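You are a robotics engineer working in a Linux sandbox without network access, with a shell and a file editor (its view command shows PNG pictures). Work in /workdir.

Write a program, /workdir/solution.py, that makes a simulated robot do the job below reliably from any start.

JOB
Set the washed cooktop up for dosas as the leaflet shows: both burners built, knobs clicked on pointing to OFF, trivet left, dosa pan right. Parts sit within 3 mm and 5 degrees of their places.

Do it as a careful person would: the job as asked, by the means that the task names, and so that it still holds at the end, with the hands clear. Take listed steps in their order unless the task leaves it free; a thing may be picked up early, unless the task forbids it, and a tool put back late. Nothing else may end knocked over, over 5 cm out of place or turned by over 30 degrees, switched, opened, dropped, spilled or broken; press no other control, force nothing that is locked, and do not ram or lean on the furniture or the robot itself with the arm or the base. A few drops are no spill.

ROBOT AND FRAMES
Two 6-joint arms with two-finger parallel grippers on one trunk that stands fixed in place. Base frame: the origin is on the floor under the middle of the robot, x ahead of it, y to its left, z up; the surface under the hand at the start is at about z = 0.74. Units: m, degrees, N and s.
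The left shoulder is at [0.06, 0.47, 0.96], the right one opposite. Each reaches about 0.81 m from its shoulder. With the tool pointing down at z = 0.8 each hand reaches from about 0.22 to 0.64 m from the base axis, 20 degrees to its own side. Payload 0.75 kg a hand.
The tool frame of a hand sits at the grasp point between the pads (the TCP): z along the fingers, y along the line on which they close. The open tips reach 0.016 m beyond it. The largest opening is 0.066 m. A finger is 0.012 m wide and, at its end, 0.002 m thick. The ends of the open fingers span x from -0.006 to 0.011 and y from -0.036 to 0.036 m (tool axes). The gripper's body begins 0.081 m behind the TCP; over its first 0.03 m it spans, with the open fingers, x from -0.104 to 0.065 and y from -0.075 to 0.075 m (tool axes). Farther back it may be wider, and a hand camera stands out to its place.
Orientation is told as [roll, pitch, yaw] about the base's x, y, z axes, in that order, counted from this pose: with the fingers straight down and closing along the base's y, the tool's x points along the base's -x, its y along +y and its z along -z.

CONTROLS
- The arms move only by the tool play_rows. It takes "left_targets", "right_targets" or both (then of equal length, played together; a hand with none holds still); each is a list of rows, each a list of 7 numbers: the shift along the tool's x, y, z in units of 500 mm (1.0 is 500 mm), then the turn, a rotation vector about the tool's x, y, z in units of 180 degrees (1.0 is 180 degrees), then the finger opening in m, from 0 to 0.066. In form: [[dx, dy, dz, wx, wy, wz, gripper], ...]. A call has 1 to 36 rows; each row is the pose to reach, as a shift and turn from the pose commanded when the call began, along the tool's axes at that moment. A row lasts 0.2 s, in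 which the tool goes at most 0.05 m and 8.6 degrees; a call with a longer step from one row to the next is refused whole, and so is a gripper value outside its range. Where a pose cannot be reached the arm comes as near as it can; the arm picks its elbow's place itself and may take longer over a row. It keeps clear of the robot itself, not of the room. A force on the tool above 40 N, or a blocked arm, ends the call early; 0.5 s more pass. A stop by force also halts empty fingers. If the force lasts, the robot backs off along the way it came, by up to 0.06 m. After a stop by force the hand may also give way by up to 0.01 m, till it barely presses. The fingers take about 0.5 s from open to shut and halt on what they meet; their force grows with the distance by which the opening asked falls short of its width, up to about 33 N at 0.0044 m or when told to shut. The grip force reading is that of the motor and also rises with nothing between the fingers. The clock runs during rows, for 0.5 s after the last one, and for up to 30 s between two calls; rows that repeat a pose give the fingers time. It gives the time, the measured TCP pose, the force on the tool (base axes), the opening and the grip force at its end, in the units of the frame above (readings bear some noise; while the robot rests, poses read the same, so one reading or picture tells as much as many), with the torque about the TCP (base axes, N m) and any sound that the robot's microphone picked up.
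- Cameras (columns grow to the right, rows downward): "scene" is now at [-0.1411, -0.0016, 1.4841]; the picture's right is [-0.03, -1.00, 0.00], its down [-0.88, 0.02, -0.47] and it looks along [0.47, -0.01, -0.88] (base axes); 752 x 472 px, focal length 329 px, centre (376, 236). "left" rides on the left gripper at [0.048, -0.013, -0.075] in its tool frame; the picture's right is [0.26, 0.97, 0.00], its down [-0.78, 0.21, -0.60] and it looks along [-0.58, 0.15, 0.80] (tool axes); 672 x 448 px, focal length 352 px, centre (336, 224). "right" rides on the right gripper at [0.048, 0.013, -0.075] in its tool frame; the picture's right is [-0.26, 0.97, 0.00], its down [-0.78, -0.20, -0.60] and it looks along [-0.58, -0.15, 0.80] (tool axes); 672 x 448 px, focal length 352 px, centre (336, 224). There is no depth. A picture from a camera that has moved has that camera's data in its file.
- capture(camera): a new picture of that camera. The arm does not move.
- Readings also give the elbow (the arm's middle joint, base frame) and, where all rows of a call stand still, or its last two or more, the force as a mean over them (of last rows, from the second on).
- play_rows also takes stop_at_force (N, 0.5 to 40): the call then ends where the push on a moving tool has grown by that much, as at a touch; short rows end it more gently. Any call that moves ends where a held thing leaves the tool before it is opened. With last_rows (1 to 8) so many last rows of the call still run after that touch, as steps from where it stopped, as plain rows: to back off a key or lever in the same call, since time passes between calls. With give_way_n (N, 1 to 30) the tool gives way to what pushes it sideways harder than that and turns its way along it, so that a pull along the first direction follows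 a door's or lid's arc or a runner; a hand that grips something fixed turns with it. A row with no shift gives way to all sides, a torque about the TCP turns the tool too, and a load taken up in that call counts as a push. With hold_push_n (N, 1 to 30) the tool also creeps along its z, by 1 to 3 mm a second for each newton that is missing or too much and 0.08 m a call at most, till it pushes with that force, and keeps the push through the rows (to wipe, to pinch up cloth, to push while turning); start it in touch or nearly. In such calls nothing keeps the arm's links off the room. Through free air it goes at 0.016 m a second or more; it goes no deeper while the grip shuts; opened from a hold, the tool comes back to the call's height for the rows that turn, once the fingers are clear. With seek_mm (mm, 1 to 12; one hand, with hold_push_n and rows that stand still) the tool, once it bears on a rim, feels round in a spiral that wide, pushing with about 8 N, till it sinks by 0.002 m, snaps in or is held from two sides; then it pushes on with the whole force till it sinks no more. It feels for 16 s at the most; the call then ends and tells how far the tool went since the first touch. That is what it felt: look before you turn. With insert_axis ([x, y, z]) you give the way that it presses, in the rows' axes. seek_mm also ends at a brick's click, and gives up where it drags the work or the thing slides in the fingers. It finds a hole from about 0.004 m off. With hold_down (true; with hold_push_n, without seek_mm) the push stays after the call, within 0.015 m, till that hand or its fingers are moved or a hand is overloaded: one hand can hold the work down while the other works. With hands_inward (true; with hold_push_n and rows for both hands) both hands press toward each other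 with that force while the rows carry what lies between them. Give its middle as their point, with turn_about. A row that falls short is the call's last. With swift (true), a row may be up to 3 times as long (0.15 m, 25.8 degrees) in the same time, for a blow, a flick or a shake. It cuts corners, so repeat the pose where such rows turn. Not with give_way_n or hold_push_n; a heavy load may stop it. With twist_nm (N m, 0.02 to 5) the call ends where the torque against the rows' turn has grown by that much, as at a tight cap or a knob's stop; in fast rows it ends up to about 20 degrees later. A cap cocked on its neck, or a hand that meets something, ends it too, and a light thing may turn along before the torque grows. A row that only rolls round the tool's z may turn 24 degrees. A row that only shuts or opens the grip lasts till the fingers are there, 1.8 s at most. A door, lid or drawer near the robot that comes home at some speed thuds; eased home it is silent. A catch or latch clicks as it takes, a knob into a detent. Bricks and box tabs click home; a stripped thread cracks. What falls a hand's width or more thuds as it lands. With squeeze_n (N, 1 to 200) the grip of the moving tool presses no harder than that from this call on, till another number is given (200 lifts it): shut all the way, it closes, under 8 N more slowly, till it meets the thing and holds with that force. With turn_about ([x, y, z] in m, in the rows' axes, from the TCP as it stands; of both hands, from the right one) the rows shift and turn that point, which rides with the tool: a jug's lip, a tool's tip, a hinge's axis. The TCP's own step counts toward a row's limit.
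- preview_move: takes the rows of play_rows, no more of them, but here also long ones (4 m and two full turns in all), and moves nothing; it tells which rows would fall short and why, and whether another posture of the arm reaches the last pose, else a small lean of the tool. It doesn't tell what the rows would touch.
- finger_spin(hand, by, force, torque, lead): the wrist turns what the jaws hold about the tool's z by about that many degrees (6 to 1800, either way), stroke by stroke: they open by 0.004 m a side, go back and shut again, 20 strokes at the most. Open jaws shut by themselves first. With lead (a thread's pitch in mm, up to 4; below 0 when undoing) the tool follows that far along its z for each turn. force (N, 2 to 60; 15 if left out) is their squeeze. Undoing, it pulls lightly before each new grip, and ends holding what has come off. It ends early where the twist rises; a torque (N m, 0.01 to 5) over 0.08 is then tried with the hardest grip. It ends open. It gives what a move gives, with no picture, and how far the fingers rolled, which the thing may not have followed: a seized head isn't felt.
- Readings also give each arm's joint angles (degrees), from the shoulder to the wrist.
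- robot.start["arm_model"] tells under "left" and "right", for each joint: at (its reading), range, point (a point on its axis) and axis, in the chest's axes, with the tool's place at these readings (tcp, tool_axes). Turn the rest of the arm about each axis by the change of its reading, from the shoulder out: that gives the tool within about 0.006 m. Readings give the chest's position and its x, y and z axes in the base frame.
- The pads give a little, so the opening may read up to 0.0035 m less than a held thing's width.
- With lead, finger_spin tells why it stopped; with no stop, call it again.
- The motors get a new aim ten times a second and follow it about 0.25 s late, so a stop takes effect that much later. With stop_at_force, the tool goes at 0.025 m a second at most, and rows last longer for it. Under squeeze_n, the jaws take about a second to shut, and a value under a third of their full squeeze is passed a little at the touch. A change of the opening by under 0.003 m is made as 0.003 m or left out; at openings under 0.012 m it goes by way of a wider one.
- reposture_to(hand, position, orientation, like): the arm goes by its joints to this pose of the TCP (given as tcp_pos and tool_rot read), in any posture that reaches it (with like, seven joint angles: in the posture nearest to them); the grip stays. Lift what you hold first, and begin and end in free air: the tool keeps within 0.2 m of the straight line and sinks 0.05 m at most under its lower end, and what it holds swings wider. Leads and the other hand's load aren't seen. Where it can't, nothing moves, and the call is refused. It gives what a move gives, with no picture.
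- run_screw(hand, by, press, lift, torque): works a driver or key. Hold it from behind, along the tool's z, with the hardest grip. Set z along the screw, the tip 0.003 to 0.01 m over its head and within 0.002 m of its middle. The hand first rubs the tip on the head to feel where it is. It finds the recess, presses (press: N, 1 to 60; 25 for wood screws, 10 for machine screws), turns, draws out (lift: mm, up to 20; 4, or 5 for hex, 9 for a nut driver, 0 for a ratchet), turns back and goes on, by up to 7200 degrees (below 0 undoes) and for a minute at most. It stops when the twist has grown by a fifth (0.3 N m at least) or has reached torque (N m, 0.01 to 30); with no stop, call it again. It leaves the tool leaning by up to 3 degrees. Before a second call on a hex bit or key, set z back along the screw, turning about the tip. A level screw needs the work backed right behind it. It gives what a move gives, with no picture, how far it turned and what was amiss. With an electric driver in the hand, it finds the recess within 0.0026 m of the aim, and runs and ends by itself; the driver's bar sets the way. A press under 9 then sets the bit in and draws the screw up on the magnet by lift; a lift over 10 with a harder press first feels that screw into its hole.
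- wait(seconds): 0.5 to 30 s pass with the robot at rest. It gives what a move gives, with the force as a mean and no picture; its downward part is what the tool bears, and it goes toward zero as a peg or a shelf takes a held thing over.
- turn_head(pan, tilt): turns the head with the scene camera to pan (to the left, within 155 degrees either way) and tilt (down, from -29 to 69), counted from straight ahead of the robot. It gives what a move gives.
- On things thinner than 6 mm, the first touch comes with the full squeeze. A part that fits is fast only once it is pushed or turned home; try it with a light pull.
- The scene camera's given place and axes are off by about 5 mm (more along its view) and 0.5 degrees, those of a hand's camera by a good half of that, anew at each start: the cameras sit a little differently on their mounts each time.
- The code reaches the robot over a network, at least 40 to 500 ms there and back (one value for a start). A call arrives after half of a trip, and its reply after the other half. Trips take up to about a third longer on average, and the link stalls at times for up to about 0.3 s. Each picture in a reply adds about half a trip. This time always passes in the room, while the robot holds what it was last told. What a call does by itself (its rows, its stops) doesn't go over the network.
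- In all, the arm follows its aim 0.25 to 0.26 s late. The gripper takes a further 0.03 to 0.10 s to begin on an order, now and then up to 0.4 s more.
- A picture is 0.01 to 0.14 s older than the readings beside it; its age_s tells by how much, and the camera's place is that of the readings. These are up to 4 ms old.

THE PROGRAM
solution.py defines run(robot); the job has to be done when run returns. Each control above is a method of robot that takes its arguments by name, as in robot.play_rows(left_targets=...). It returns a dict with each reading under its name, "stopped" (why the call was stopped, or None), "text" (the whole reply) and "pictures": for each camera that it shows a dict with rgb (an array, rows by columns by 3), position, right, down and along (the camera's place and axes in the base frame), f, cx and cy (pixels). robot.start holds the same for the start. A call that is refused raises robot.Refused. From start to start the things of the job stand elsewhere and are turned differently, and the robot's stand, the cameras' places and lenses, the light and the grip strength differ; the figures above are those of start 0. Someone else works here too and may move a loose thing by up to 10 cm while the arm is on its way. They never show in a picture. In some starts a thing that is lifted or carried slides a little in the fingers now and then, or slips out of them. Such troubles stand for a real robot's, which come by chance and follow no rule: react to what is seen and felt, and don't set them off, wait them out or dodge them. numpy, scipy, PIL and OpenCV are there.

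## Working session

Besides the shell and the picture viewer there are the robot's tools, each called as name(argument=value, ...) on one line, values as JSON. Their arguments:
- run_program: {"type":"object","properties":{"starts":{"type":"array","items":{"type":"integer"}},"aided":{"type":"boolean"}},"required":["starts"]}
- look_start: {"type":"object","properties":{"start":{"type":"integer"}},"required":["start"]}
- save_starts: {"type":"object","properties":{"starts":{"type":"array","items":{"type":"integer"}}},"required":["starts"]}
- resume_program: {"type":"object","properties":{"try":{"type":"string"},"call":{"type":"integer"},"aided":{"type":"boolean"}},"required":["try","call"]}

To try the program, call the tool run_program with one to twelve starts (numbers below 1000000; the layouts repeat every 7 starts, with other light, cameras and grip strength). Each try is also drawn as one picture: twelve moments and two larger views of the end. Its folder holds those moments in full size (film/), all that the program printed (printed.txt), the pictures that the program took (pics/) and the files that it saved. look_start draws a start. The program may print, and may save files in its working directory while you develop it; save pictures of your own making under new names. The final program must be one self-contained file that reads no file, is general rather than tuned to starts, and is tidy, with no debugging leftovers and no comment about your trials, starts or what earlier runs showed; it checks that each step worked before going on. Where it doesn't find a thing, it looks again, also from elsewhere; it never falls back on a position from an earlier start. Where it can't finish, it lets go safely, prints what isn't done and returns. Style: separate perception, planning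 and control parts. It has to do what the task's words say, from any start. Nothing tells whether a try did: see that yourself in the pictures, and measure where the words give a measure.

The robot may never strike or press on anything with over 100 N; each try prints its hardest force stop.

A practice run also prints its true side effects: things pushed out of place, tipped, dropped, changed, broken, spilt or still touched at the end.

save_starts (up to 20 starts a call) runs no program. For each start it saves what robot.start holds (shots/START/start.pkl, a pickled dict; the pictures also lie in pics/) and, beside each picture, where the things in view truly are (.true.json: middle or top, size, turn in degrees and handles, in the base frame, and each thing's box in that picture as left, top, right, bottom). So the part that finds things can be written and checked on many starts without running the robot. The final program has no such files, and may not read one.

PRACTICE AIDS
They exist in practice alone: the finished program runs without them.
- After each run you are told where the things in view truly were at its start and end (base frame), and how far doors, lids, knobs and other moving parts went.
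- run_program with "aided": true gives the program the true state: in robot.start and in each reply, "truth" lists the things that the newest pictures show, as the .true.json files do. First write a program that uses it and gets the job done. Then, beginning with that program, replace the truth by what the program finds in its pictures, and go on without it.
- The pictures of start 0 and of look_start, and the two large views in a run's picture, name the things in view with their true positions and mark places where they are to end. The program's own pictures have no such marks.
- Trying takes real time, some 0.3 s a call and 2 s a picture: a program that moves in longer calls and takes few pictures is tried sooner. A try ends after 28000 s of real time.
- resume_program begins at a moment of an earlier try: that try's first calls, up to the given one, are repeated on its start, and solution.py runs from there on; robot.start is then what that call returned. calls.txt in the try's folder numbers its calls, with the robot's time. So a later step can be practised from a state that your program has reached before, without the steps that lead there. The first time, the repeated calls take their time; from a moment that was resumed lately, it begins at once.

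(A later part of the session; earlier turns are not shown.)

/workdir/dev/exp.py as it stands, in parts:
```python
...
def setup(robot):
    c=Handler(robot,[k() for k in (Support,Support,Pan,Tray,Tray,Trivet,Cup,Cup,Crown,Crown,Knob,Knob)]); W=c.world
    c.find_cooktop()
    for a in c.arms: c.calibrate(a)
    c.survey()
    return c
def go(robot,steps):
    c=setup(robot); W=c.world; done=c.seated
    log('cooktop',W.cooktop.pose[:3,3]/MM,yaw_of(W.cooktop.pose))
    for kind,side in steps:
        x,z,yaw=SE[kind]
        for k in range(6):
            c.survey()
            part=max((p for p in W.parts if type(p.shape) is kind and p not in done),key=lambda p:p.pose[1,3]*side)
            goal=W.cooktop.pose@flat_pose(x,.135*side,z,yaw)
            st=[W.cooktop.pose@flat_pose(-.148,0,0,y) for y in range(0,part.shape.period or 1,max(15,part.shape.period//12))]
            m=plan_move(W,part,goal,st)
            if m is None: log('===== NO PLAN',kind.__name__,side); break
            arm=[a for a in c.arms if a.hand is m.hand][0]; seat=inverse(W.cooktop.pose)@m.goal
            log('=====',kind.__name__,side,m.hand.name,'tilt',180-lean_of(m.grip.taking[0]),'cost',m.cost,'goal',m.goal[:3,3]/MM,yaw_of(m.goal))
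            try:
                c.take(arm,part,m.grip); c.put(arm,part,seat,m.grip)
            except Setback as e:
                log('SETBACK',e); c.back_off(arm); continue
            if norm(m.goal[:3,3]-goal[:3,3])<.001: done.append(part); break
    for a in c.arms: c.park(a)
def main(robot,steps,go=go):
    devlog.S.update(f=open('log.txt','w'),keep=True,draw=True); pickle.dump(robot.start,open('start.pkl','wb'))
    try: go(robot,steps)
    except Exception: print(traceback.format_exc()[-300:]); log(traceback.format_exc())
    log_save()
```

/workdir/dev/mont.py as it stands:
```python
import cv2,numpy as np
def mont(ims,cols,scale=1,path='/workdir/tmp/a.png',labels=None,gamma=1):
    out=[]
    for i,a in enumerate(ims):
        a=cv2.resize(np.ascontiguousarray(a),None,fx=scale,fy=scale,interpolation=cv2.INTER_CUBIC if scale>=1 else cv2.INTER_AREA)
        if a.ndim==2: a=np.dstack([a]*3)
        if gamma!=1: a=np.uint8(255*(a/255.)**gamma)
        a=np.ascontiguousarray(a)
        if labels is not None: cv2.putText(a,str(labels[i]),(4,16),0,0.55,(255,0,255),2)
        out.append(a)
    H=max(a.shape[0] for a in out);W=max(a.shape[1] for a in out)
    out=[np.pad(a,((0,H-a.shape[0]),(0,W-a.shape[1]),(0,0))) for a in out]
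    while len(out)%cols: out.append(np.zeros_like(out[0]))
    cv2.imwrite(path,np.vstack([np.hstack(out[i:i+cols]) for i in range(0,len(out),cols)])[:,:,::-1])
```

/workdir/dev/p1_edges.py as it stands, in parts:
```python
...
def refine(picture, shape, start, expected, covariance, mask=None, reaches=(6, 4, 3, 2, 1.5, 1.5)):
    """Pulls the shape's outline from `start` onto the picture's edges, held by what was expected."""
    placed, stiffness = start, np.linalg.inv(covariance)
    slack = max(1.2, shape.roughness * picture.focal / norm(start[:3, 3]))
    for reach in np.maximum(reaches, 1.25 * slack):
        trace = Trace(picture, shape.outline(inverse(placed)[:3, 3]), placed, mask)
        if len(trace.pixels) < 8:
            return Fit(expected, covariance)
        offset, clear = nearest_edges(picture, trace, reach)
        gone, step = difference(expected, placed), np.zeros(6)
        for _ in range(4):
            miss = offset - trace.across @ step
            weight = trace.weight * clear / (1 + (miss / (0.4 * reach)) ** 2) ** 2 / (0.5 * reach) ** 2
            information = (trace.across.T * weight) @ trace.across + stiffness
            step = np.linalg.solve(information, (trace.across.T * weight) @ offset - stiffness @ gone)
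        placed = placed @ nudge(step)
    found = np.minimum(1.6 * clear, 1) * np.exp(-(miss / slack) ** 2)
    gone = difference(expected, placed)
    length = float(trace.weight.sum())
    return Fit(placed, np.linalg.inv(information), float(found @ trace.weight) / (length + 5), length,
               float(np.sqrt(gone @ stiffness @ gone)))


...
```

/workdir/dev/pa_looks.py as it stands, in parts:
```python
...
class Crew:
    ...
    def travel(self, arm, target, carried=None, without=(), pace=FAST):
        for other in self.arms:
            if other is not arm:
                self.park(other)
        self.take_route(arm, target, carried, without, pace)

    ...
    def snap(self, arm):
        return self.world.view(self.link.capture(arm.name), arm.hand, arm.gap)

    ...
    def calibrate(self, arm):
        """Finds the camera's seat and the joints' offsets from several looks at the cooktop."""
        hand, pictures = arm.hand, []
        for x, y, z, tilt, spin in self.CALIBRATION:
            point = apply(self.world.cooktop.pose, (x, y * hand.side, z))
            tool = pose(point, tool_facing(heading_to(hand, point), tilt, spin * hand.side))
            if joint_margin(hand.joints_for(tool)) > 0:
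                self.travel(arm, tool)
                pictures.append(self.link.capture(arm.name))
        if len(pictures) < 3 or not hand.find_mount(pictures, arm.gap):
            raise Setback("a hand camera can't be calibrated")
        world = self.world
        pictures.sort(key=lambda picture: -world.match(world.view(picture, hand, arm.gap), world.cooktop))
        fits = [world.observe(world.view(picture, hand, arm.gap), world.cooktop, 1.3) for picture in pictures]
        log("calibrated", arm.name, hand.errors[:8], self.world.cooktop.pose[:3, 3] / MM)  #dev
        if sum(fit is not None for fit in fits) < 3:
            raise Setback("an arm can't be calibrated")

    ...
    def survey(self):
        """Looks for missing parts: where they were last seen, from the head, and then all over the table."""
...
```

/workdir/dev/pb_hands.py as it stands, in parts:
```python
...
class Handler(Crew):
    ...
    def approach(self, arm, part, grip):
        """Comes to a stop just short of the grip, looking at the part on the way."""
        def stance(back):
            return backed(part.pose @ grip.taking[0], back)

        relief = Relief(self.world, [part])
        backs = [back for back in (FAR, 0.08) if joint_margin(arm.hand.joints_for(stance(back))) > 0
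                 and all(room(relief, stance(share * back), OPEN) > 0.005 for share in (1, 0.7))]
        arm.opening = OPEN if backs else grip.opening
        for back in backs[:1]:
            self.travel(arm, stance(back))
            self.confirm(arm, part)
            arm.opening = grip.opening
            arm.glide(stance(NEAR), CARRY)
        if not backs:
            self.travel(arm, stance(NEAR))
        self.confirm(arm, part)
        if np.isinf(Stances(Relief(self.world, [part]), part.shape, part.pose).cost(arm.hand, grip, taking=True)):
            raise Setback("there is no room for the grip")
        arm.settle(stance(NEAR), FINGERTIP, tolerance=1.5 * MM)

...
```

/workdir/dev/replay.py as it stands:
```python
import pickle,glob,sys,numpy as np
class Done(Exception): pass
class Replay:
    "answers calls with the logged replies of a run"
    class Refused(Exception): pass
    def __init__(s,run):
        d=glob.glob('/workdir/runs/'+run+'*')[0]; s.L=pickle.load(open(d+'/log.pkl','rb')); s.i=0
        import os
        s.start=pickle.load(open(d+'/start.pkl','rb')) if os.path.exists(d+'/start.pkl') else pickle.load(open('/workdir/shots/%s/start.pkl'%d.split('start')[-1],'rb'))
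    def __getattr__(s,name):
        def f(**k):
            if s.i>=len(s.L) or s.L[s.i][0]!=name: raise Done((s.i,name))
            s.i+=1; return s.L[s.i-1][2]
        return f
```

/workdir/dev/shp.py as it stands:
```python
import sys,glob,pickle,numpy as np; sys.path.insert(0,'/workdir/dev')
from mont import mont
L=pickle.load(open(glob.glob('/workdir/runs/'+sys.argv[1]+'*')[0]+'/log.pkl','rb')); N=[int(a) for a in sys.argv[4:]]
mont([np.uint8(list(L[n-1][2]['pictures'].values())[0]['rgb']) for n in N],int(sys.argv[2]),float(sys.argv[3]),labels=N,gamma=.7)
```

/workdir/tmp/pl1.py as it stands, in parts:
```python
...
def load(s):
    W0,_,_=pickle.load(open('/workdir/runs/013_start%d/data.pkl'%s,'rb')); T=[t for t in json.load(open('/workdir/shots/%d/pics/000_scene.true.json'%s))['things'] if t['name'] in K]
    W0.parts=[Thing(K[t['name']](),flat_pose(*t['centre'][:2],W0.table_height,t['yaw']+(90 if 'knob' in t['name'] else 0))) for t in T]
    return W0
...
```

View /workdir/tmp/a.png

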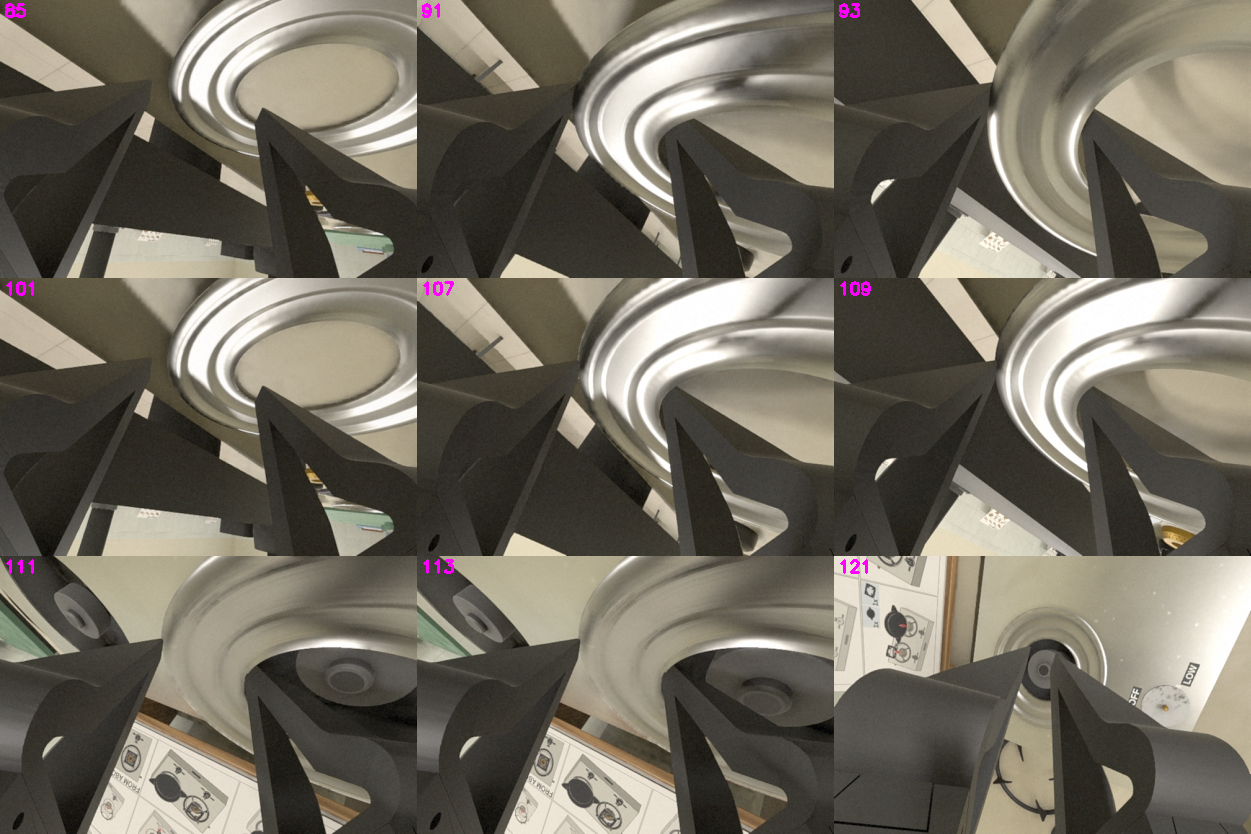

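```bash
cd /workdir; cat dev/p3_kinematics.py; cat tmp/pl1.py; for i in 0 1 2 3 4 5 6; do python3 - <<E
import json,glob
for f in glob.glob('shots/$i/pics/*scene*.true.json'):
    T=json.load(open(f)); T=T if isinstance(T,list) else T.get('things',T)
    if $i==0: print([t for t in T if 'tray' in t['name']][0])
    print($i,[(t['name'],t['centre']) for t in T if 'tray' in t['name']])
E
done
```

```text
from p2_gripper import *  #dev

# ======================================================================================
# The arms' kinematics. Joints, in degrees: waist, shoulder, elbow, forearm roll, wrist, tool roll.
# ======================================================================================

UPPER_ARM, ELBOW_BEND = math.hypot(0.3, 0.06), math.degrees(math.atan2(0.06, 0.3))
FOREARM, HAND = 0.3, 0.1997
JOINT_RANGE = np.array([(-170, 170), (-100, 68), (8, 172), (-120, 120), (12, 122), (-168, 168)], float)
TOOL_IN_WRIST = np.array([[0.0, 0.0, 1.0], [0.0, 1.0, 0.0], [-1.0, 0.0, 0.0]])


class Linkage:
    """One arm's ideal chain from the shoulder to the TCP."""

    def __init__(self, side, shoulder):
        self.side, self.shoulder = side, np.asarray(shoulder, float)

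    def tool(self, joints):
        waist, shoulder, elbow, roll, wrist, spin = joints
        heading = rot_z(-self.side * waist)
        forearm = heading @ rot_y(shoulder + elbow - 90)
        hand = forearm @ rot_x(-self.side * roll) @ rot_y(wrist) @ rot_x(-self.side * spin)
        upper = heading @ rot_y(shoulder + ELBOW_BEND)
        position = self.shoulder + UPPER_ARM * upper[:, 2] + FOREARM * forearm[:, 0] + HAND * hand[:, 0]
        return pose(position, hand @ TOOL_IN_WRIST)

    def joints(self, tool):
        """The joints for a tool pose, or None beyond the arm's reach."""
        x, y, z = tool[:3, 3] - HAND * tool[:3, 2] - self.shoulder
        reach = math.sqrt(x * x + y * y + z * z)
        if not 0.05 < reach < UPPER_ARM + FOREARM:
            return None
        heading, rise = math.atan2(y, x) / DEG, math.asin(z / reach) / DEG
        lift = math.acos((UPPER_ARM ** 2 + reach ** 2 - FOREARM ** 2) / (2 * UPPER_ARM * reach)) / DEG
        pitch = math.acos((FOREARM ** 2 + reach ** 2 - UPPER_ARM ** 2) / (2 * FOREARM * reach)) / DEG - rise
        shoulder = 90 - rise - lift - ELBOW_BEND
        hand = (rot_z(heading) @ rot_y(pitch)).T @ tool[:3, :3] @ TOOL_IN_WRIST.T
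        roll, spin = math.atan2(hand[1, 0], -hand[2, 0]) / DEG, math.atan2(hand[0, 1], hand[0, 2]) / DEG
        wrist = math.acos(max(-1.0, min(1.0, hand[0, 0]))) / DEG
        return np.array([-self.side * heading, shoulder, pitch + 90 - shoulder,
                         -self.side * roll, wrist, -self.side * spin])

    def jacobian(self, joints):
        """The TCP's shift for each degree of each joint."""
        here = self.tool(joints)[:3, 3]
        return np.array([(self.tool(joints + 0.01 * step)[:3, 3] - here) / 0.01 for step in np.eye(6)]).T


def joint_margin(joints):
    """Degrees between the joints and the nearest end of their working ranges."""
    if joints is None:
        return -np.inf
    return float(min((joints - JOINT_RANGE[:, 0]).min(), (JOINT_RANGE[:, 1] - joints).min()))


def gravity_sag(joints):
    """How far the arm's own weight turns each soft joint from its aim."""
    pitch = (joints[1] + joints[2] - 90) * DEG
    upper, fore, hand = math.sin((joints[1] + ELBOW_BEND) * DEG), math.cos(pitch), math.cos(pitch + joints[4] * DEG)
    return np.array([0, 0.96 * upper + 0.59 * fore + 0.15 * hand, 0.57 * fore + 0.12 * hand, 0, 0.07, 0])


def joint_friction(joints):
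    """How far each joint trails its aim through friction."""
    return np.array([0.24, 0.25 + 0.44 * abs(gravity_sag(joints)[1]), 0.47, 0.17, 0.13, 0.32])
import sys,time,pickle,json; sys.path.insert(0,'/workdir/dev')
from p8_grips import *
from multiprocessing import Pool
K={'burner cup':Cup,'washed drip tray':Tray,'brass burner crown':Crown,'washed pan support':Support,'washed trivet':Trivet,'washed dosa pan':Pan,'cooktop knob':Knob}
SE={Cup:(0,-.071,0),Tray:(0,-.011,0),Crown:(0,-.0063,0),Knob:(-.1657,.002,0),Support:(0,0,45),Trivet:(0,.0308,-90),Pan:(0,.0308,-65)}
def load(s):
    W0,_,_=pickle.load(open('/workdir/runs/013_start%d/data.pkl'%s,'rb')); T=[t for t in json.load(open('/workdir/shots/%d/pics/000_scene.true.json'%s))['things'] if t['name'] in K]
    W0.parts=[Thing(K[t['name']](),flat_pose(*t['centre'][:2],W0.table_height,t['yaw']+(90 if 'knob' in t['name'] else 0))) for t in T]
    return W0
def desc(m,part,W):
    a=part.pose@m.grip.taking[0]; b=m.goal@m.grip.leaving; R=Relief(W,[part])
    return '%s c%.1f tilt%.0f %s rm%.0f | %s rm%.0f'%(m.hand.name[0],m.cost,180-lean_of(a),m.hand.joints_for(a)[2:].round().astype(int),room(R,a,m.grip.opening)*1000,m.hand.joints_for(b)[2:].round().astype(int),room(R,b,m.grip.opening)*1000)
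def one(s):
    W=load(s); out=[]; done=set()
    for kind,side in [(Cup,1),(Cup,-1),(Tray,1),(Tray,-1),(Crown,1),(Crown,-1),(Knob,1),(Knob,-1),(Support,-1),(Support,1),(Trivet,1),(Pan,-1)]:
        part=max((p for p in W.parts if type(p.shape) is kind and p not in done),key=lambda p:p.pose[1,3]*side); done.add(part)
        x,z,yaw=SE[kind]; goal=W.cooktop.pose@flat_pose(x,.135*side,z,yaw)
        for k in range(3):
            t=time.time(); st=[W.cooktop.pose@flat_pose(-.148,0,0,y) for y in range(0,part.shape.period or 1,max(15,part.shape.period//12))]
            m=plan_move(W,part,goal,st)
            out.append('%d %-7s %2d '%(s,kind.__name__,side)+(desc(m,part,W) if m else 'NONE')+' %.1fs'%(time.time()-t))
            if m is None: break
            part.pose=m.goal
            if norm(m.goal[:3,3]-goal[:3,3])<.001: break
        part.pose=goal
    return out
if __name__=='__main__':
    R=Pool(2).map(one,[int(a) for a in sys.argv[1:]])
    print('\n'.join(l for r in R for l in r))
{'name': 'washed drip tray', 'centre': [0.29, 0.222, 0.747], 'size': [0.179, 0.179, 0.014], 'yaw': -92.0, 'tilt': 0, 'foot_top_z': [0.74, 0.754], 'box': [248, 196, 320, 252]}
0 [('washed drip tray', [0.29, 0.222, 0.747]), ('washed drip tray', [0.32, -0.55, 0.747])]
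1 [('washed drip tray', [0.289, 0.223, 0.747]), ('washed drip tray', [0.308, -0.495, 0.747])]
2 [('washed drip tray', [0.328, 0.26, 0.747]), ('washed drip tray', [0.327, -0.429, 0.747])]
3 [('washed drip tray', [0.28, 0.222, 0.747]), ('washed drip tray', [0.287, -0.525, 0.747])]
4 [('washed drip tray', [0.322, 0.268, 0.747]), ('washed drip tray', [0.336, -0.459, 0.747])]
5 [('washed drip tray', [0.288, 0.23, 0.747]), ('washed drip tray', [0.299, -0.509, 0.747])]
6 [('washed drip tray', [0.285, 0.223, 0.747]), ('washed drip tray', [0.31, -0.475, 0.747])]
```

```bash
cd /workdir; python3 - <<'E'
s=open('dev/pa_looks.py').read()
s=s.replace("""                    self.travel(arm, tool)
                    return self.snap(arm)""","""                    arm.opening = OPEN
                    self.travel(arm, tool)
                    return self.snap(arm)""")
open('dev/pa_looks.py','w').write(s)
s=open('dev/exp.py').read()
s=s.replace("type(p.shape) is kind and p not in done),key","type(p.shape) is kind and p not in done and p.pose is not None),key").replace("            c.survey()\n            part","            if k: c.survey()\n            part").replace("range(6):","range(4):")
s=s.replace("Tray:(0,-.011,0)","Tray:(0,-.012,0)")
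open('dev/exp.py','w').write(s)
E
cat > solution.py <<'E'
import sys; sys.path.insert(0,'/workdir/dev')
from exp import *
def run(robot):
    main(robot,[(Cup,1),(Cup,-1),(Crown,1),(Crown,-1),(Knob,1),(Knob,-1),(Support,-1),(Support,1),(Trivet,1),(Pan,-1)])
E
```

```text
(no output)
```

run_program(starts=[0], aided=true)

```text
start 0: the program ran to its end; ended at 783 s after 353 calls; force stops 0; side effects: none; picture: runs/027_start0/film.png
truly, at the start (base frame, m): burner cup middle [0.351, 0.064, 0.777], turned -77.0 degrees; washed drip tray middle [0.29, 0.222, 0.747], turned -92.0 degrees; brass burner crown middle [0.352, -0.121, 0.748], turned -120.0 degrees; washed pan support middle [0.586, 0.337, 0.755], turned -59.0 degrees; burner cup middle [0.34, -0.023, 0.776], turned -108.0 degrees; washed drip tray middle [0.32, -0.55, 0.747], turned -99.0 degrees; brass burner crown middle [0.257, -0.075, 0.748], turned -92.0 degrees; washed pan support middle [0.412, 0.473, 0.755], turned -39.0 degrees; washed trivet middle [0.291, -0.299, 0.745], turned -61.0 degrees; washed dosa pan middle [0.672, -0.513, 0.753], turned 2.0 degrees; cooktop knob middle [0.249, 0.061, 0.756], turned -30.0 degrees; cooktop knob middle [0.232, -0.158, 0.756], turned -165.0 degrees
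truly, at the end (base frame, m): burner cup middle [0.585, 0.085, 0.8], turned -109.0 degrees; washed drip tray middle [0.29, 0.222, 0.747], turned -92.0 degrees; brass burner crown middle [0.585, -0.186, 0.838], turned -104.0 degrees; washed pan support middle [0.586, 0.083, 0.85], turned -45.0 degrees; burner cup middle [0.585, -0.185, 0.8], turned -79.0 degrees; washed drip tray middle [0.32, -0.55, 0.747], turned -99.0 degrees; brass burner crown middle [0.585, 0.085, 0.838], turned -16.0 degrees; washed pan support middle [0.509, 0.247, 0.814], turned 11.0 degrees; washed trivet middle [0.587, 0.082, 0.866], turned -90.0 degrees; washed dosa pan middle [0.701, -0.494, 0.753], turned 4.0 degrees; cooktop knob middle [0.419, 0.085, 0.853], turned -90.0 degrees; cooktop knob middle [0.435, -0.174, 0.859], turned 98.0 degrees
```

```bash
cd /workdir; sed -n '/===== Crown 1/,$p' runs/027_start0/log.txt | grep -v "short\|fit .* cooktop  OK\|settle\|sighting\|TRUTH before\|TRUTH closed" | sed 's/ sd \[.*//' | cut -c1-170 | head -150
```

```text
[73 186s] ===== Crown 1 left tilt 30 cost 3.6 goal [594.66  83.81 825.34] 74.9
[76 198s]   fit left burner crown  OK sup 0.74 len 252 sur 1.34 [ 1.16  0.71  0.23 -0.06  0.06  0.06]
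[78 201s]   fit left burner crown  OK sup 0.7 len 293 sur 1.06 [-0.18  0.33 -0.25  0.18  0.    0.02]
[79 204s] at grip [ 0.43  0.51 -0.39 -0.14 -0.08  0.01] dz 0.125
[80 206s] gap 55.8 32.4
[81 206s]   fit left burner crown held OK sup 0.612 len 231 sur 0.681 [-0.02  1.13  0.7   0.13  0.61  0.  ]
[83 209s]   fit left burner crown held OK sup 0.683 len 237 sur 1.19 [ 0.39 -0.94 -0.64 -0.   -0.82 -0.  ]
[83 209s] gap 55.8 in hand [-0.32 -0.17 -0.07  0.23 -0.11 -0.07] [0.0, -1.1, -2.1]
[83 209s] TRUTH lifted Crown [258. -75. 788.] z [780. 796.] yaw -92 tilt 0 | est-true [ 7.39  0.61 -3.1 ] dyaw 0 lean 0.427
[85 216s]   fit left burner crown held OK sup 0.596 len 237 sur 0.504 [ 0.16  0.42  0.01  0.47 -0.18 -0.  ]
[85 216s] gap 55.8 in hand [-0.16  0.24 -0.06  0.7  -0.29 -0.07] [4.0, -3.3, -1.5]
[87 219s]   fit left burner crown held OK sup 0.545 len 237 sur 0.969 [-0.   -0.08  0.16 -0.1  -0.01 -0.  ]
[87 219s] TRUTH hover Crown [586.  84. 850.] z [841. 858.] yaw -16 tilt 1 | est-true [ 8.57 -0.57 -2.93] dyaw 0 lean 0.226
[88 222s] down [-0.78 -0.34  3.34 -0.21  0.19 -0.  ] [-4.3, 2.1, -1.3]
[89 222s]   fit left burner crown held OK sup 0.567 len 235 sur 2.17 [-0.09 -0.26  0.16  0.14  0.02 -0.  ]
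[89 222s] TRUTH down Crown [587.  83. 840.] z [831. 849.] yaw -16 tilt 1 | est-true [ 7.79  0.09 -3.4 ] dyaw 0 lean 0.175
[93 229s]   fit left burner crown  OK sup 0.656 len 300 sur 1.02 [ 0.89  2.16 -0.48 -0.13  0.25  0.04]
[93 229s] left at [-0.25  0.92  3.28 -0.5   0.55  0.04]
[93 229s] TRUTH left Crown [585.  85. 838.] z [830. 846.] yaw -16 tilt 0 | est-true [ 9.13 -1.48 -1.34] dyaw 0 lean 0.711
[93 229s] ===== Crown -1 right tilt 20 cost 1.61 goal [ 594.66 -186.57  825.36] 14.9
[96 240s]   fit right burner crown  OK sup 0.764 len 284 sur 1.63 [-2.15  0.06  1.25  0.08 -0.16  0.03]
[98 244s]   fit right burner crown  OK sup 0.762 len 311 sur 1.99 [-0.37 -0.31 -0.52 -0.1   0.4   0.03]
[99 247s] at grip [ 0.75  0.76  0.05 -0.16  0.01  0.13] dz -0.3
[100 248s] gap 57.3 32.8
[101 248s]   fit right burner crown held OK sup 0.662 len 267 sur 0.467 [-0.02  0.88 -0.03  0.2   0.62  0.  ]
[103 252s]   fit right burner crown held OK sup 0.671 len 220 sur 3.58 [-1.46  0.2   0.05  0.08 13.16 -0.  ]
[103 252s] gap 57.3 in hand [-0.75  0.25  0.34  0.09 13.77  0.07] [1.3, 1.7, -5.0]
[103 252s] TRUTH lifted Crown [ 351. -120.  786.] z [769. 803.] yaw -119 tilt 13 | est-true [ 9.37  0.04 -2.06] dyaw 0 lean 13.8
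[105 257s]   fit right burner crown held OK sup 0.644 len 218 sur 1.06 [-0.81 -0.51  0.25 -0.75  0.46  0.  ]
[105 257s] gap 57.3 in hand [-1.46 -0.25  0.77 -0.66 14.23  0.16] [-1.3, -2.0, -2.1]
[107 260s]   fit right burner crown held OK sup 0.717 len 220 sur 1.58 [ 0.04  0.09  0.09  0.02 -0.24  0.  ]
[108 263s] TRUTH hover Crown [ 587. -185.  852.] z [843. 861.] yaw -105 tilt 1 | est-true [ 8.16 -2.06 -2.26] dyaw 0 lean 0.431
[109 266s] down [ 2.32  0.56  5.24  0.27 -0.84  0.08] [-3.5, -0.7, 2.8]
[110 266s]   fit right burner crown held BAD sup 0.173 len 221 sur 1.07 [-0.01  0.1  -0.17 -0.01 -0.    0.  ]
[110 266s]   fit right burner crown held OK sup 0.708 len 202 sur 1.3 [-1.41  0.59  0.74  0.39  7.64 -0.  ]
[110 266s] TRUTH down Crown [ 589. -184.  841.] z [828. 854.] yaw -104 tilt 7 | est-true [ 7.18 -1.06 -2.  ] dyaw 0 lean 6.87
[114 273s]   fit right burner crown  OK sup 0.644 len 291 sur 4 [-2.74 -1.11 -2.79 -0.71 -7.11 -0.06]
[114 273s] left at [-2.33 -0.01  3.38  0.03 -0.1  -0.09]
[114 273s] TRUTH left Crown [ 585. -186.  838.] z [830. 846.] yaw -104 tilt 0 | est-true [ 8.05 -0.76 -1.28] dyaw 0 lean 0.0987
[114 273s] ===== Knob 1 left tilt 0 cost 0.653 goal [429.74  83.94 833.9 ] -0.0262
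[117 284s]   fit left knob  OK sup 0.836 len 122 sur 2.72 [ 1.02 -0.63  2.25  0.26 -0.24 -2.48]
[119 287s]   fit left knob  OK sup 0.829 len 141 sur 1.39 [ 0.46 -0.21 -0.52  0.03 -0.12  0.24]
[121 292s] at grip [-0.44  0.1   2.93  0.14  0.08 -0.07] dz -2.93
[122 294s] gap 12.1 33
[123 294s]   fit left knob held OK sup 0.747 len 113 sur 0.725 [ 0.08 -0.08 -1.45 -0.14 -0.12  0.01]
[125 297s]   fit left knob held OK sup 0.709 len 112 sur 0.333 [ 0.03  0.09  0.31  0.06  0.12 -0.11]
[125 297s] gap 12.1 in hand [ 0.5   0.02  1.79 -0.23  0.08 -0.17] [2.7, -5.0, -1.0]
[125 297s] TRUTH lifted Knob [251.  57. 797.] z [781. 813.] yaw 61 tilt 0 | est-true [ 8.9   0.06 -2.45] dyaw -0.336 lean 0.164
[127 303s]   fit left knob held OK sup 0.704 len 115 sur 0.562 [-0.2   0.08 -0.47  0.39  0.12  0.2 ]
[127 303s] gap 12.1 in hand [0.3  0.1  1.33 0.17 0.21 0.03] [-7.8, 8.1, -0.9]
[129 306s]   fit left knob held OK sup 0.607 len 115 sur 0.27 [-0.03 -0.01 -0.07  0.01 -0.02  0.02]
[129 306s] TRUTH hover Knob [419.  83. 873.] z [856. 889.] yaw 0 tilt 1 | est-true [10.73  0.41 -2.47] dyaw 0.0596 lean 0.205
[130 310s] down [ 0.37  0.88  2.11  0.14 -0.08  0.11] [0.1, 0.1, 3.9]
[131 310s]   fit left knob held OK sup 0.701 len 115 sur 0.335 [-0.04 -0.03 -0.01 -0.04  0.02 -0.01]
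[131 310s] TRUTH down Knob [419.  84. 854.] z [838. 870.] yaw 0 tilt 0 | est-true [10.88  0.61 -1.97] dyaw 0.0852 lean 0.118
[132 311s] press [ 0.36  0.66  2.11  0.01 -0.03  0.1 ] [0.1, 1.0, 8.8]
[133 311s]   fit left knob held OK sup 0.706 len 115 sur 0.405 [-0.04 -0.04 -0.01 -0.03  0.03 -0.  ]
[133 311s] TRUTH press Knob [419.  84. 854.] z [838. 870.] yaw 0 tilt 0 | est-true [10.97  0.56 -1.96] dyaw 0.0842 lean 0.0346
[134 313s] press [ 0.52  0.44  2.   -0.32 -0.27  0.11] [1.4, -0.4, 13.1]
[135 313s]   fit left knob held OK sup 0.679 len 119 sur 0.386 [-0.04  0.    0.03  0.02  0.03  0.01]
[135 313s] TRUTH press Knob [419.  84. 854.] z [838. 870.] yaw 0 tilt 0 | est-true [11.03  0.47 -2.11] dyaw 0.109 lean 0.358
[136 314s] press [ 0.78  0.44  1.92 -0.51 -0.42  0.13] [-3.1, 3.3, 18.6]
[137 314s]   fit left knob held OK sup 0.658 len 119 sur 0.703 [-0.09  0.02  0.04  0.04  0.05  0.01]
[137 314s] TRUTH press Knob [419.  84. 854.] z [838. 870.] yaw 0 tilt 0 | est-true [11.14  0.54 -2.12] dyaw 0.126 lean 0.578
[138 316s] press [ 1.36  0.35  1.58 -0.9  -0.73  0.25] [-4.7, 5.9, 21.6]
[139 316s]   fit left knob held OK sup 0.564 len 120 sur 1.33 [-0.21 -0.04  0.06  0.03  0.03  0.01]
[139 316s] TRUTH press Knob [420.  84. 854.] z [837. 870.] yaw 0 tilt 1 | est-true [10.73  0.48 -2.47] dyaw 0.246 lean 1.11
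[140 318s]   > heard: snap
[143 323s]   fit left knob  OK sup 0.794 len 140 sur 1.16 [ 0.52 -0.53  2.06  1.01  0.03  0.16]
[143 323s] left at [ 1.18  0.39  2.51  0.33 -0.54  0.34]
[143 323s] TRUTH left Knob [419.  85. 853.] z [837. 869.] yaw 0 tilt 0 | est-true [11.51 -0.69 -0.73] dyaw 0.333 lean 0.627
[143 323s] ===== Knob -1 right tilt 16 cost 1.38 goal [ 429.46 -185.99  833.57] -0.00442
[146 336s]   fit right knob  OK sup 0.513 len 133 sur 1.73 [-1.95 -1.26  0.29 -0.13  0.04 -0.56]
[148 339s]   fit right knob  OK sup 0.528 len 174 sur 1.12 [-0.62  0.02  0.02  0.02 -0.15 -0.16]
[149 342s] at grip [-1.74 -2.25  1.86 -0.08 -0.01 -0.15] dz -1.3
[150 344s] gap 12.5 33.2
[151 344s]   fit right knob held OK sup 0.576 len 139 sur 1.92 [ 1.02 -1.87  0.7   1.83  5.92  0.44]
[153 347s]   fit right knob held OK sup 0.574 len 125 sur 1.44 [-0.26 -0.61  0.37 -4.32  0.51  0.84]
[153 347s] gap 12.5 in hand [-1.38 -0.24  2.37 -2.47  6.41  1.35] [0.2, -0.4, -1.4]
[153 347s] TRUTH lifted Knob [ 236. -156.  796.] z [780. 813.] yaw -63 tilt 1 | est-true [ 7.71  0.83 -1.22] dyaw -175 lean 6.84
[155 355s]   fit right knob held OK sup 0.495 len 129 sur 1.03 [-0.55  0.23  0.5   1.22  0.3  -0.5 ]
[155 355s] gap 12.5 in hand [-1.87 -0.01  2.91 -1.29  6.71  0.77] [-2.7, -2.4, -2.4]
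[157 358s]   fit right knob held OK sup 0.556 len 130 sur 0.232 [ 0.05 -0.   -0.03  0.03 -0.06 -0.02]
[157 358s] TRUTH hover Knob [ 419. -185.  872.] z [853. 891.] yaw 176 tilt 7 | est-true [10.03 -0.55 -0.87] dyaw -176 lean 0.255
[158 362s] down [ 7.96  2.86 14.3   0.96 -1.65  0.23] [-2.4, -3.1, 14.3]
[159 362s]   fit right knob held BAD sup 0.254 len 130 sur 0.421 [-0.02 -0.07 -0.01  0.04  0.01  0.1 ]
[159 362s]   fit right knob held OK sup 0.573 len 144 sur 1.32 [-5.29 -0.29 -0.06  0.15  6.63 -3.13]
[159 362s] TRUTH down Knob [ 424. -183.  866.] z [848. 884.] yaw 180 tilt 4 | est-true [ 9.28 -0.81 -2.37] dyaw 177 lean 5.26
[160 364s] press [ 3.92  3.2  13.75  1.21  4.76 -3.12] [-2.8, -3.5, 17.5]
[161 364s]   fit right knob held OK sup 0.576 len 143 sur 0.833 [-0.18 -0.   -0.04  0.02  0.27  0.21]
[161 364s] TRUTH press Knob [ 425. -182.  866.] z [848. 884.] yaw 180 tilt 5 | est-true [ 9.59 -1.01 -2.49] dyaw 177 lean 5.19
[162 365s] press [ 6.46  5.44 13.81  1.89  4.22 -2.67] [-2.7, -3.9, 23.3]
[163 365s]   fit right knob held OK sup 0.487 len 143 sur 2.04 [-0.41 -0.08 -0.09 -0.07  0.32 -0.15]
[163 365s] TRUTH press Knob [ 427. -180.  866.] z [847. 884.] yaw 181 tilt 6 | est-true [ 9.83 -1.11 -2.5 ] dyaw 176 lean 4.9
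[164 367s] press [ 8.13  6.29 13.36  2.26  3.94 -2.68] [-3.0, -4.3, 28.2]
[165 367s]   fit right knob held BAD sup 0.367 len 142 sur 1.84 [-0.29  0.08 -0.14 -0.01  0.04  0.01]
[165 367s]   fit right knob held OK sup 0.607 len 138 sur 0.717 [-1.66 -0.22  0.17 -0.56  3.83  1.76]
[165 367s] TRUTH press Knob [ 429. -179.  865.] z [846. 885.] yaw 182 tilt 7 | est-true [ 9.09 -1.23 -1.91] dyaw 177 lean 7.99
[166 368s] press [ 8.87  7.7  13.25  2.37  7.15 -0.71] [-5.6, -6.9, 31.2]
[167 368s]   fit right knob held OK sup 0.506 len 141 sur 1.66 [-0.35 -0.04 -0.14  0.11  0.64 -0.01]
[167 368s] TRUTH press Knob [ 430. -178.  865.] z [845. 885.] yaw 183 tilt 9 | est-true [10.15 -1.02 -2.16] dyaw 176 lean 8.18
[171 376s]   fit right knob  BAD sup 0.287 len 176 sur 1.61 [-1.5   1.09 -2.8  -0.15  0.49  0.6 ]
[171 376s]   fit right knob  BAD sup 0.307 len 159 sur 2.11 [-5.65  1.31 -4.31 -1.56  0.71  0.49]
[171 376s] left at [ 8.49  7.72 13.16  2.62  7.88 -1.07]
[171 376s] TRUTH left Knob [ 435. -174.  859.] z [831. 887.] yaw 188 tilt 28 | est-true [ 5.13 -5.    3.74] dyaw 171 lean 8.31
[171 376s] ===== Support -1 left tilt 14 cost 7.63 goal [447.16 -50.96 831.61] 15
[174 387s]   fit left pan support  OK sup 0.94 len 300 sur 3.69 [ 6.39 -0.31 -3.89 -0.18 -0.07 -0.44]
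[176 390s]   fit left pan support  OK sup 0.865 len 279 sur 1.75 [ 0.15 -0.25 -0.77 -0.08  0.08  0.04]
[177 393s] at grip [-1.52 -0.67  0.63 -0.14 -0.06  0.07] dz -0.981
[178 395s] gap 2.3 32.8
[179 395s]   fit left pan support held OK sup 0.804 len 182 sur 1.16 [ 0.81 -1.05 -1.36  2.7   0.01 -0.04]
[181 398s]   fit left pan support held BAD sup 0.273 len 184 sur 2.52 [ 1.75  1.55 -0.8   0.14 -0.9   0.9 ]
[181 398s]   fit left pan support held OK sup 0.808 len 198 sur 4.12 [ -0.35   7.49 -15.57  10.52   0.36   0.09]
[181 398s] gap 2.3 in hand [  0.1    5.78 -15.66  13.36   0.39   0.37] [0.6, -0.2, -3.2]
[181 398s] TRUTH lifted Support [582. 339. 777.] z [739. 815.] yaw -59 tilt 12 | est-true [10.5  -0.1  -2.88] dyaw 0.19 lean 13.2
[183 406s]   fit left pan support held BAD sup 0.267 len 203 sur 3.3 [ 2.42  1.22 -0.91 -1.11 -3.22  0.54]
[183 406s]   fit left pan support held OK sup 0.591 len 234 sur 5.46 [ -0.01   8.27 -17.54  13.27  -1.95  18.14]
[183 406s] gap 2.3 in hand [ -0.02  17.92 -31.    26.88  -3.62  18.37] [-2.5, 3.0, -1.9]
[185 411s]   fit left pan support held OK sup 0.479 len 232 sur 2.47 [ 0.44  0.23 -0.13 -0.03 -0.05  0.  ]
[187 416s] TRUTH hover Support [435. -52. 861.] z [842. 879.] yaw -94 tilt 2 | est-true [11.58  0.35 -2.01] dyaw 19 lean 0.344
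[188 419s] down [ 1.12 -2.46  1.48 -0.58  0.06  0.26] [5.8, -5.5, -1.3]
[189 419s]   fit left pan support held OK sup 0.544 len 235 sur 2.76 [-0.45  0.17 -0.03  0.14 -0.01 -0.03]
[189 419s] TRUTH down Support [437. -54. 851.] z [835. 867.] yaw -94 tilt 0 | est-true [11.7   0.98 -2.21] dyaw 19.2 lean 0.44
[193 425s]   fit left pan support  OK sup 0.691 len 285 sur 1.65 [-0.61  0.08 -0.45  0.47 -0.07 -4.82]
[193 425s] left at [ 0.28 -1.76  0.1   0.23 -0.06 -4.69]
[193 425s] TRUTH left Support [437. -53. 850.] z [835. 866.] yaw -94 tilt 0 | est-true [10.91  0.27 -2.44] dyaw 14.3 lean 0.261
[193 425s] ===== Support -1 right tilt 0 cost 0.664 goal [ 595.27 -185.93  832.  ] 45
[196 436s]   fit right pan support  OK sup 0.707 len 631 sur 3.2 [-1.61 -1.11  0.89 -0.21 -0.14  0.06]
[198 439s]   fit right pan support  OK sup 0.693 len 430 sur 2.08 [-0.8  -0.26 -0.32 -0.01 -0.01 -0.13]
[199 443s] at grip [-1.93  0.98 -6.97 -0.43 -0.6  -0.07] dz 6.98
[200 444s] gap 0 25.1
[201 444s]   fit right pan support held OK sup 0.669 len 346 sur 0.541 [ 0.44  0.04 -0.89  0.28  0.8  -0.09]
[203 448s]   fit right pan support held BAD sup 0.126 len 362 sur 2.78 [ 1.51  1.03 -0.74  1.08 -7.82 -0.38]
[203 448s]   fit right pan support held BAD sup 0.313 len 303 sur 2.44 [ -6.23  -4.89  -3.87 -14.82   0.2    2.36]
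[203 448s] gap 0 in hand [-1.91 -1.33 -8.54 -0.15  1.39 -0.16] [-4.3, -6.4, -2.1]
[203 448s] TRUTH lifted Support [438. -52. 850.] z [835. 866.] yaw -94 tilt 0 | est-true [ 9.96 -0.72 39.05] dyaw 14.3 lean 0.849
[205 454s]   fit right pan support held BAD sup 0.127 len 311 sur 2.91 [ -0.11  -1.48  -0.86 -11.77   1.43  -0.25]
[205 454s]   fit right pan support held BAD sup 0.316 len 225 sur 3.53 [ 10.46  -8.22  -3.27 -23.12  -1.1   -3.08]
[205 454s] gap 0 in hand [-1.91 -1.33 -8.54 -0.15  1.39 -0.16] [-4.5, -2.6, -2.2]
[207 457s]   fit right pan support held BAD sup 0.144 len 329 sur 2.06 [ 1.03  0.18  0.42 -5.66  4.94 -1.27]
[207 457s]   fit right pan support held BAD sup 0.338 len 230 sur 2.77 [ 13.23  -9.3   -2.75 -15.13  -0.34   0.52]
[208 460s] TRUTH hover Support [438. -52. 850.] z [835. 866.] yaw -94 tilt 0 | est-true [ 157.62 -134.24   13.65] dyaw -40.9 lean 0.0695
[209 463s] down [ 1.48  0.09 -0.33  0.01 -0.35 -0.04] [4.2, 2.8, -0.3]
[210 463s]   fit right pan support held BAD sup 0.103 len 362 sur 1.32 [-0.73  1.   -0.28  4.17 -0.5  -0.4 ]
[210 463s]   fit right pan support held BAD sup 0.378 len 227 sur 2.84 [18.07 -7.03 -5.95 -7.72 -0.34 -4.99]
[210 463s] TRUTH down Support [438. -52. 850.] z [835. 866.] yaw -94 tilt 0 | est-true [ 158.62 -133.03   -2.94] dyaw -41 lean 0.356
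[214 470s]   fit right pan support  BAD sup 0.053 len 439 sur 0.992 [-0.71 -0.74 -0.38  0.89  0.51  2.04]
[214 470s]   fit right pan support  BAD sup 0.14 len 343 sur 2.02 [ 9.8  14.52 -0.83  0.34  0.01  4.57]
[214 470s] left at [ 1.52 -0.06 -0.34  0.01 -0.34 -0.04]
[214 470s] TRUTH left Support [438. -52. 850.] z [835. 866.] yaw -94 tilt 0 | est-true [ 158.53 -133.13   -2.95] dyaw -41 lean 0.356
```

```bash
cd /workdir; sed -n '/===== Support 1/,$p' runs/027_start0/log.txt | grep -v "short\|  fit \|settle\|sighting\|TRUTH before\|TRUTH closed" | cut -c1-170 | head -70; sed -n '/^\[198 /,/^\[200 /p' runs/027_start0/log.txt | cut -c1-170; python3 dev/shp.py 027 4 0.47 146 148 153 143 176 179 181 183 198 201 203 193
```

```text
[214 470s] ===== Support 1 left tilt 14 cost 0.998 goal [595.21  83.91 832.12] 135
[220 488s] at grip [-0.57 -2.03  1.5   0.25 -0.26 -0.  ] dz -1.32
[221 490s] gap 2.3 32.8
[224 494s] gap 2.3 in hand [  7.83  -2.21  -8.99  -2.01 -12.3    1.09] [5.7, 1.5, -2.9]
[224 494s] TRUTH lifted Support [416. 475. 778.] z [740. 816.] yaw -38 tilt 13 | est-true [10.77  0.35  4.21] dyaw 0.703 lean 12.6
[225 501s] STOP play_rows stopped in row 28 (left hand): the held thing left the tool; the commanded pose is now the measured one
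[225 501s] SETBACK stopped in row 28 (left hand): the held thing left the tool; the commanded pose is now the measured one
[225 501s] MISSING pan support [596.14  83.65 874.4 ]
[228 509s] found pan support [448.71 -51.88 833.48] -3.63 1.46
[228 509s] ===== Support 1 left tilt 21 cost 1.45 goal [595.01  83.97 832.38] 45.1
[233 525s] at grip [ 0.98  1.08 -0.34 -0.5  -0.04  0.09] dz -0.0293
[234 526s] gap 2.3 32.9
[237 530s] gap 2.3 in hand [-0.54 -0.63 -0.92  0.7   0.38 -0.28] [-6.7, 8.2, -4.1]
[237 530s] TRUTH lifted Support [439. -48. 874.] z [835. 914.] yaw -94 tilt 14 | est-true [ 8.9  -3.97 14.87] dyaw -0.116 lean 0.936
[239 536s] gap 2.3 in hand [-0.54 -0.63 -0.92  0.7   0.38 -0.28] [7.0, -4.1, -0.1]
[246 552s] TRUTH hover Support [586.  84. 858.] z [835. 881.] yaw -45 tilt 4 | est-true [ 9.05 -0.89  2.69] dyaw 0.183 lean 0.242
[247 554s] down [-0.86 -1.33  0.99 -0.34  0.14  0.14] [7.3, -4.6, -0.7]
[248 554s] TRUTH down Support [587.  82. 851.] z [835. 867.] yaw -45 tilt 0 | est-true [ 8.47  0.32 -2.15] dyaw 0.239 lean 0.3
[252 561s] left at [-0.74 -1.17  0.47 -0.09 -0.08  2.5 ]
[252 561s] TRUTH left Support [586.  83. 850.] z [835. 866.] yaw -45 tilt 0 | est-true [ 9.26 -0.43 -1.69] dyaw 2.62 lean 0.119
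[252 561s] ===== Trivet 1 right tilt 8 cost 9.65 goal [447.27 -51.37 832.35] -120
[259 579s] at grip [-0.52  0.43  1.76 -0.13 -0.06  0.04] dz -1.67
[260 581s] gap 16.4 33.1
[263 584s] gap 16.4 in hand [-0.83 -0.91  1.74 -1.02 -1.27 -0.33] [-1.3, -1.2, -0.3]
[263 584s] TRUTH lifted Trivet [ 290. -297.  785.] z [780. 790.] yaw -61 tilt 0 | est-true [ 9.54 -1.28 -1.34] dyaw 0.418 lean 1.08
[265 592s] gap 16.4 in hand [-0.82 -1.    1.88 -1.23 -0.89 -0.29] [-4.4, -4.0, -1.3]
[267 595s] TRUTH hover Trivet [438. -51. 846.] z [840. 852.] yaw -120 tilt 1 | est-true [ 8.91 -0.93 -0.53] dyaw 0.169 lean 0.102
[268 598s] down [-1.54  0.14  4.23  0.21  0.58 -0.04] [-1.0, -1.2, 2.6]
[269 598s] TRUTH down Trivet [439. -50. 841.] z [835. 847.] yaw -120 tilt 1 | est-true [ 9.14 -0.19  0.14] dyaw 0.0969 lean 0.677
[273 604s] left at [-1.52 -0.16  2.75  0.01 -0.58 -0.24]
[273 604s] TRUTH left Trivet [438. -49. 840.] z [835. 844.] yaw -120 tilt 0 | est-true [ 9.92 -0.92 -0.37] dyaw -0.115 lean 0.536
[273 604s] ===== Trivet 1 left tilt 24 cost 1.84 goal [595.    83.93 863.28] -89.9
[280 627s] at grip [1.37 1.9  0.14 0.16 0.21 0.39] dz 0.448
[281 629s] gap 16.4 32.7
[284 633s] gap 16.4 in hand [ 0.34 -2.57  0.09  2.78 -0.08  0.22] [-1.6, 1.7, -1.4]
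[284 633s] TRUTH lifted Trivet [438. -53. 883.] z [878. 888.] yaw -120 tilt 0 | est-true [ 8.68  1.49 -0.28] dyaw -0.294 lean 3.38
[286 637s] gap 16.4 in hand [ 0.45 -2.65  0.12  2.49  0.09  0.38] [-8.5, 5.8, -4.3]
[289 642s] TRUTH hover Trivet [588.  83. 880.] z [873. 887.] yaw -90 tilt 3 | est-true [7.44 0.42 0.01] dyaw 0.133 lean 0.286
[290 645s] down [ 1.6   0.6   0.65  0.19  0.01 -0.11] [-6.6, 5.1, -1.9]
[291 645s] TRUTH down Trivet [588.  82. 868.] z [861. 875.] yaw -90 tilt 3 | est-true [7.5  0.42 0.37] dyaw -0.0153 lean 0.221
[295 652s] left at [ 1.39 -0.02  0.82  0.01 -0.07 -0.05]
[295 652s] TRUTH left Trivet [587.  82. 866.] z [861. 870.] yaw -90 tilt 0 | est-true [8.03 0.52 2.6 ] dyaw 0.0488 lean 0.0187
[295 652s] ===== Pan -1 right tilt 45 cost 1.28 goal [ 595.52 -186.09  863.02] -64.9
[303 678s] at grip [ 3.89  1.62 -3.41  0.14  0.35  0.2 ] dz 1.25
[304 680s] gap 4.3 33
[307 683s] gap 5.5 in hand [  1.98  -6.46 -19.31  -7.17   6.38  -0.98] [5.1, -2.5, -13.2]
[307 683s] TRUTH lifted Pan [ 671. -510.  766.] z [724. 808.] yaw 1 tilt 8 | est-true [15.91 -8.26 -0.8 ] dyaw -0.689 lean 8.3
[307 683s] SETBACK there is no clear way
[307 683s] MISSING dosa pan [ 685.46 -519.46  752.28]
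[311 692s] found dosa pan [ 686.8  -508.94  739.15] 1.85 2.14
[311 692s] ===== Pan -1 right tilt 45 cost 1.26 goal [ 595.4  -186.1   863.17] -64.9
[317 706s] at grip [ 3.92  1.38 -1.6   0.35  0.2   0.32] dz 0.15
[318 708s] gap 4.7 32.7
[321 711s] gap 5.5 in hand [ -4.03  -4.82 -17.65  -4.31   7.89  -5.95] [8.4, -1.9, -13.3]
[321 711s] TRUTH lifted Pan [ 678. -506.  767.] z [725. 809.] yaw -2 tilt 8 | est-true [ 5.5  -0.56  0.02] dyaw -0.854 lean 8.34
[321 711s] SETBACK there is no clear way
[321 711s] MISSING dosa pan [ 681.78 -507.36  754.11]
[325 721s] found dosa pan [ 691.97 -505.54  738.8 ] -0.975 2.14
[325 721s] ===== Pan -1 right tilt 45 cost 0.962 goal [ 595.42 -186.12  863.07] -64.9
[331 735s] at grip [ 2.45  1.59 -1.96  0.21  0.23  0.36] dz 0.246
[332 737s] gap 4.7 33.1
[335 740s] gap 5.5 in hand [ -5.07  -8.75 -15.04  -4.6    7.44 -10.88] [0.9, 1.3, -12.4]
[335 740s] TRUTH lifted Pan [ 682. -504.  766.] z [725. 807.] yaw -4 tilt 8 | est-true [ 4.13 -4.49  2.19] dyaw -6.99 lean 8.48
[335 740s] SETBACK there is no clear way
[335 740s] MISSING dosa pan [ 684.35 -509.23  755.28]
[339 750s] found dosa pan [ 697.67 -502.91  738.46] -2.32 2.14
[339 750s] ===== Pan -1 right tilt 45 cost 1.06 goal [ 595.45 -186.12  863.01] -64.9
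[345 764s] at grip [11.78 -4.69 -8.91  1.01  1.45  0.55] dz 9.62
[346 766s] gap 0 25.8
[349 769s] gap 0 in hand [-4.11 15.05 -5.5   0.13 -0.09  2.27] [0.1, 0.3, -0.5]
[198 439s]   fit right pan support  OK sup 0.693 len 430 sur 2.08 [-0.8  -0.26 -0.32 -0.01 -0.01 -0.13] sd [0.03 0.04 0.09 0.09 0.06 0.1 ]
[198 439s]   settle [ 0.49 -0.01  1.18 -0.08  0.1   0.17]
[198 439s] TRUTH before Support [437. -53. 850.] z [835. 866.] yaw -94 tilt 0 | est-true [10.79 -0.1  -2.18] dyaw 14.4 lean 0.258
[199 443s] at grip [-1.93  0.98 -6.97 -0.43 -0.6  -0.07] dz 6.98
[200 444s] gap 0 25.1
```

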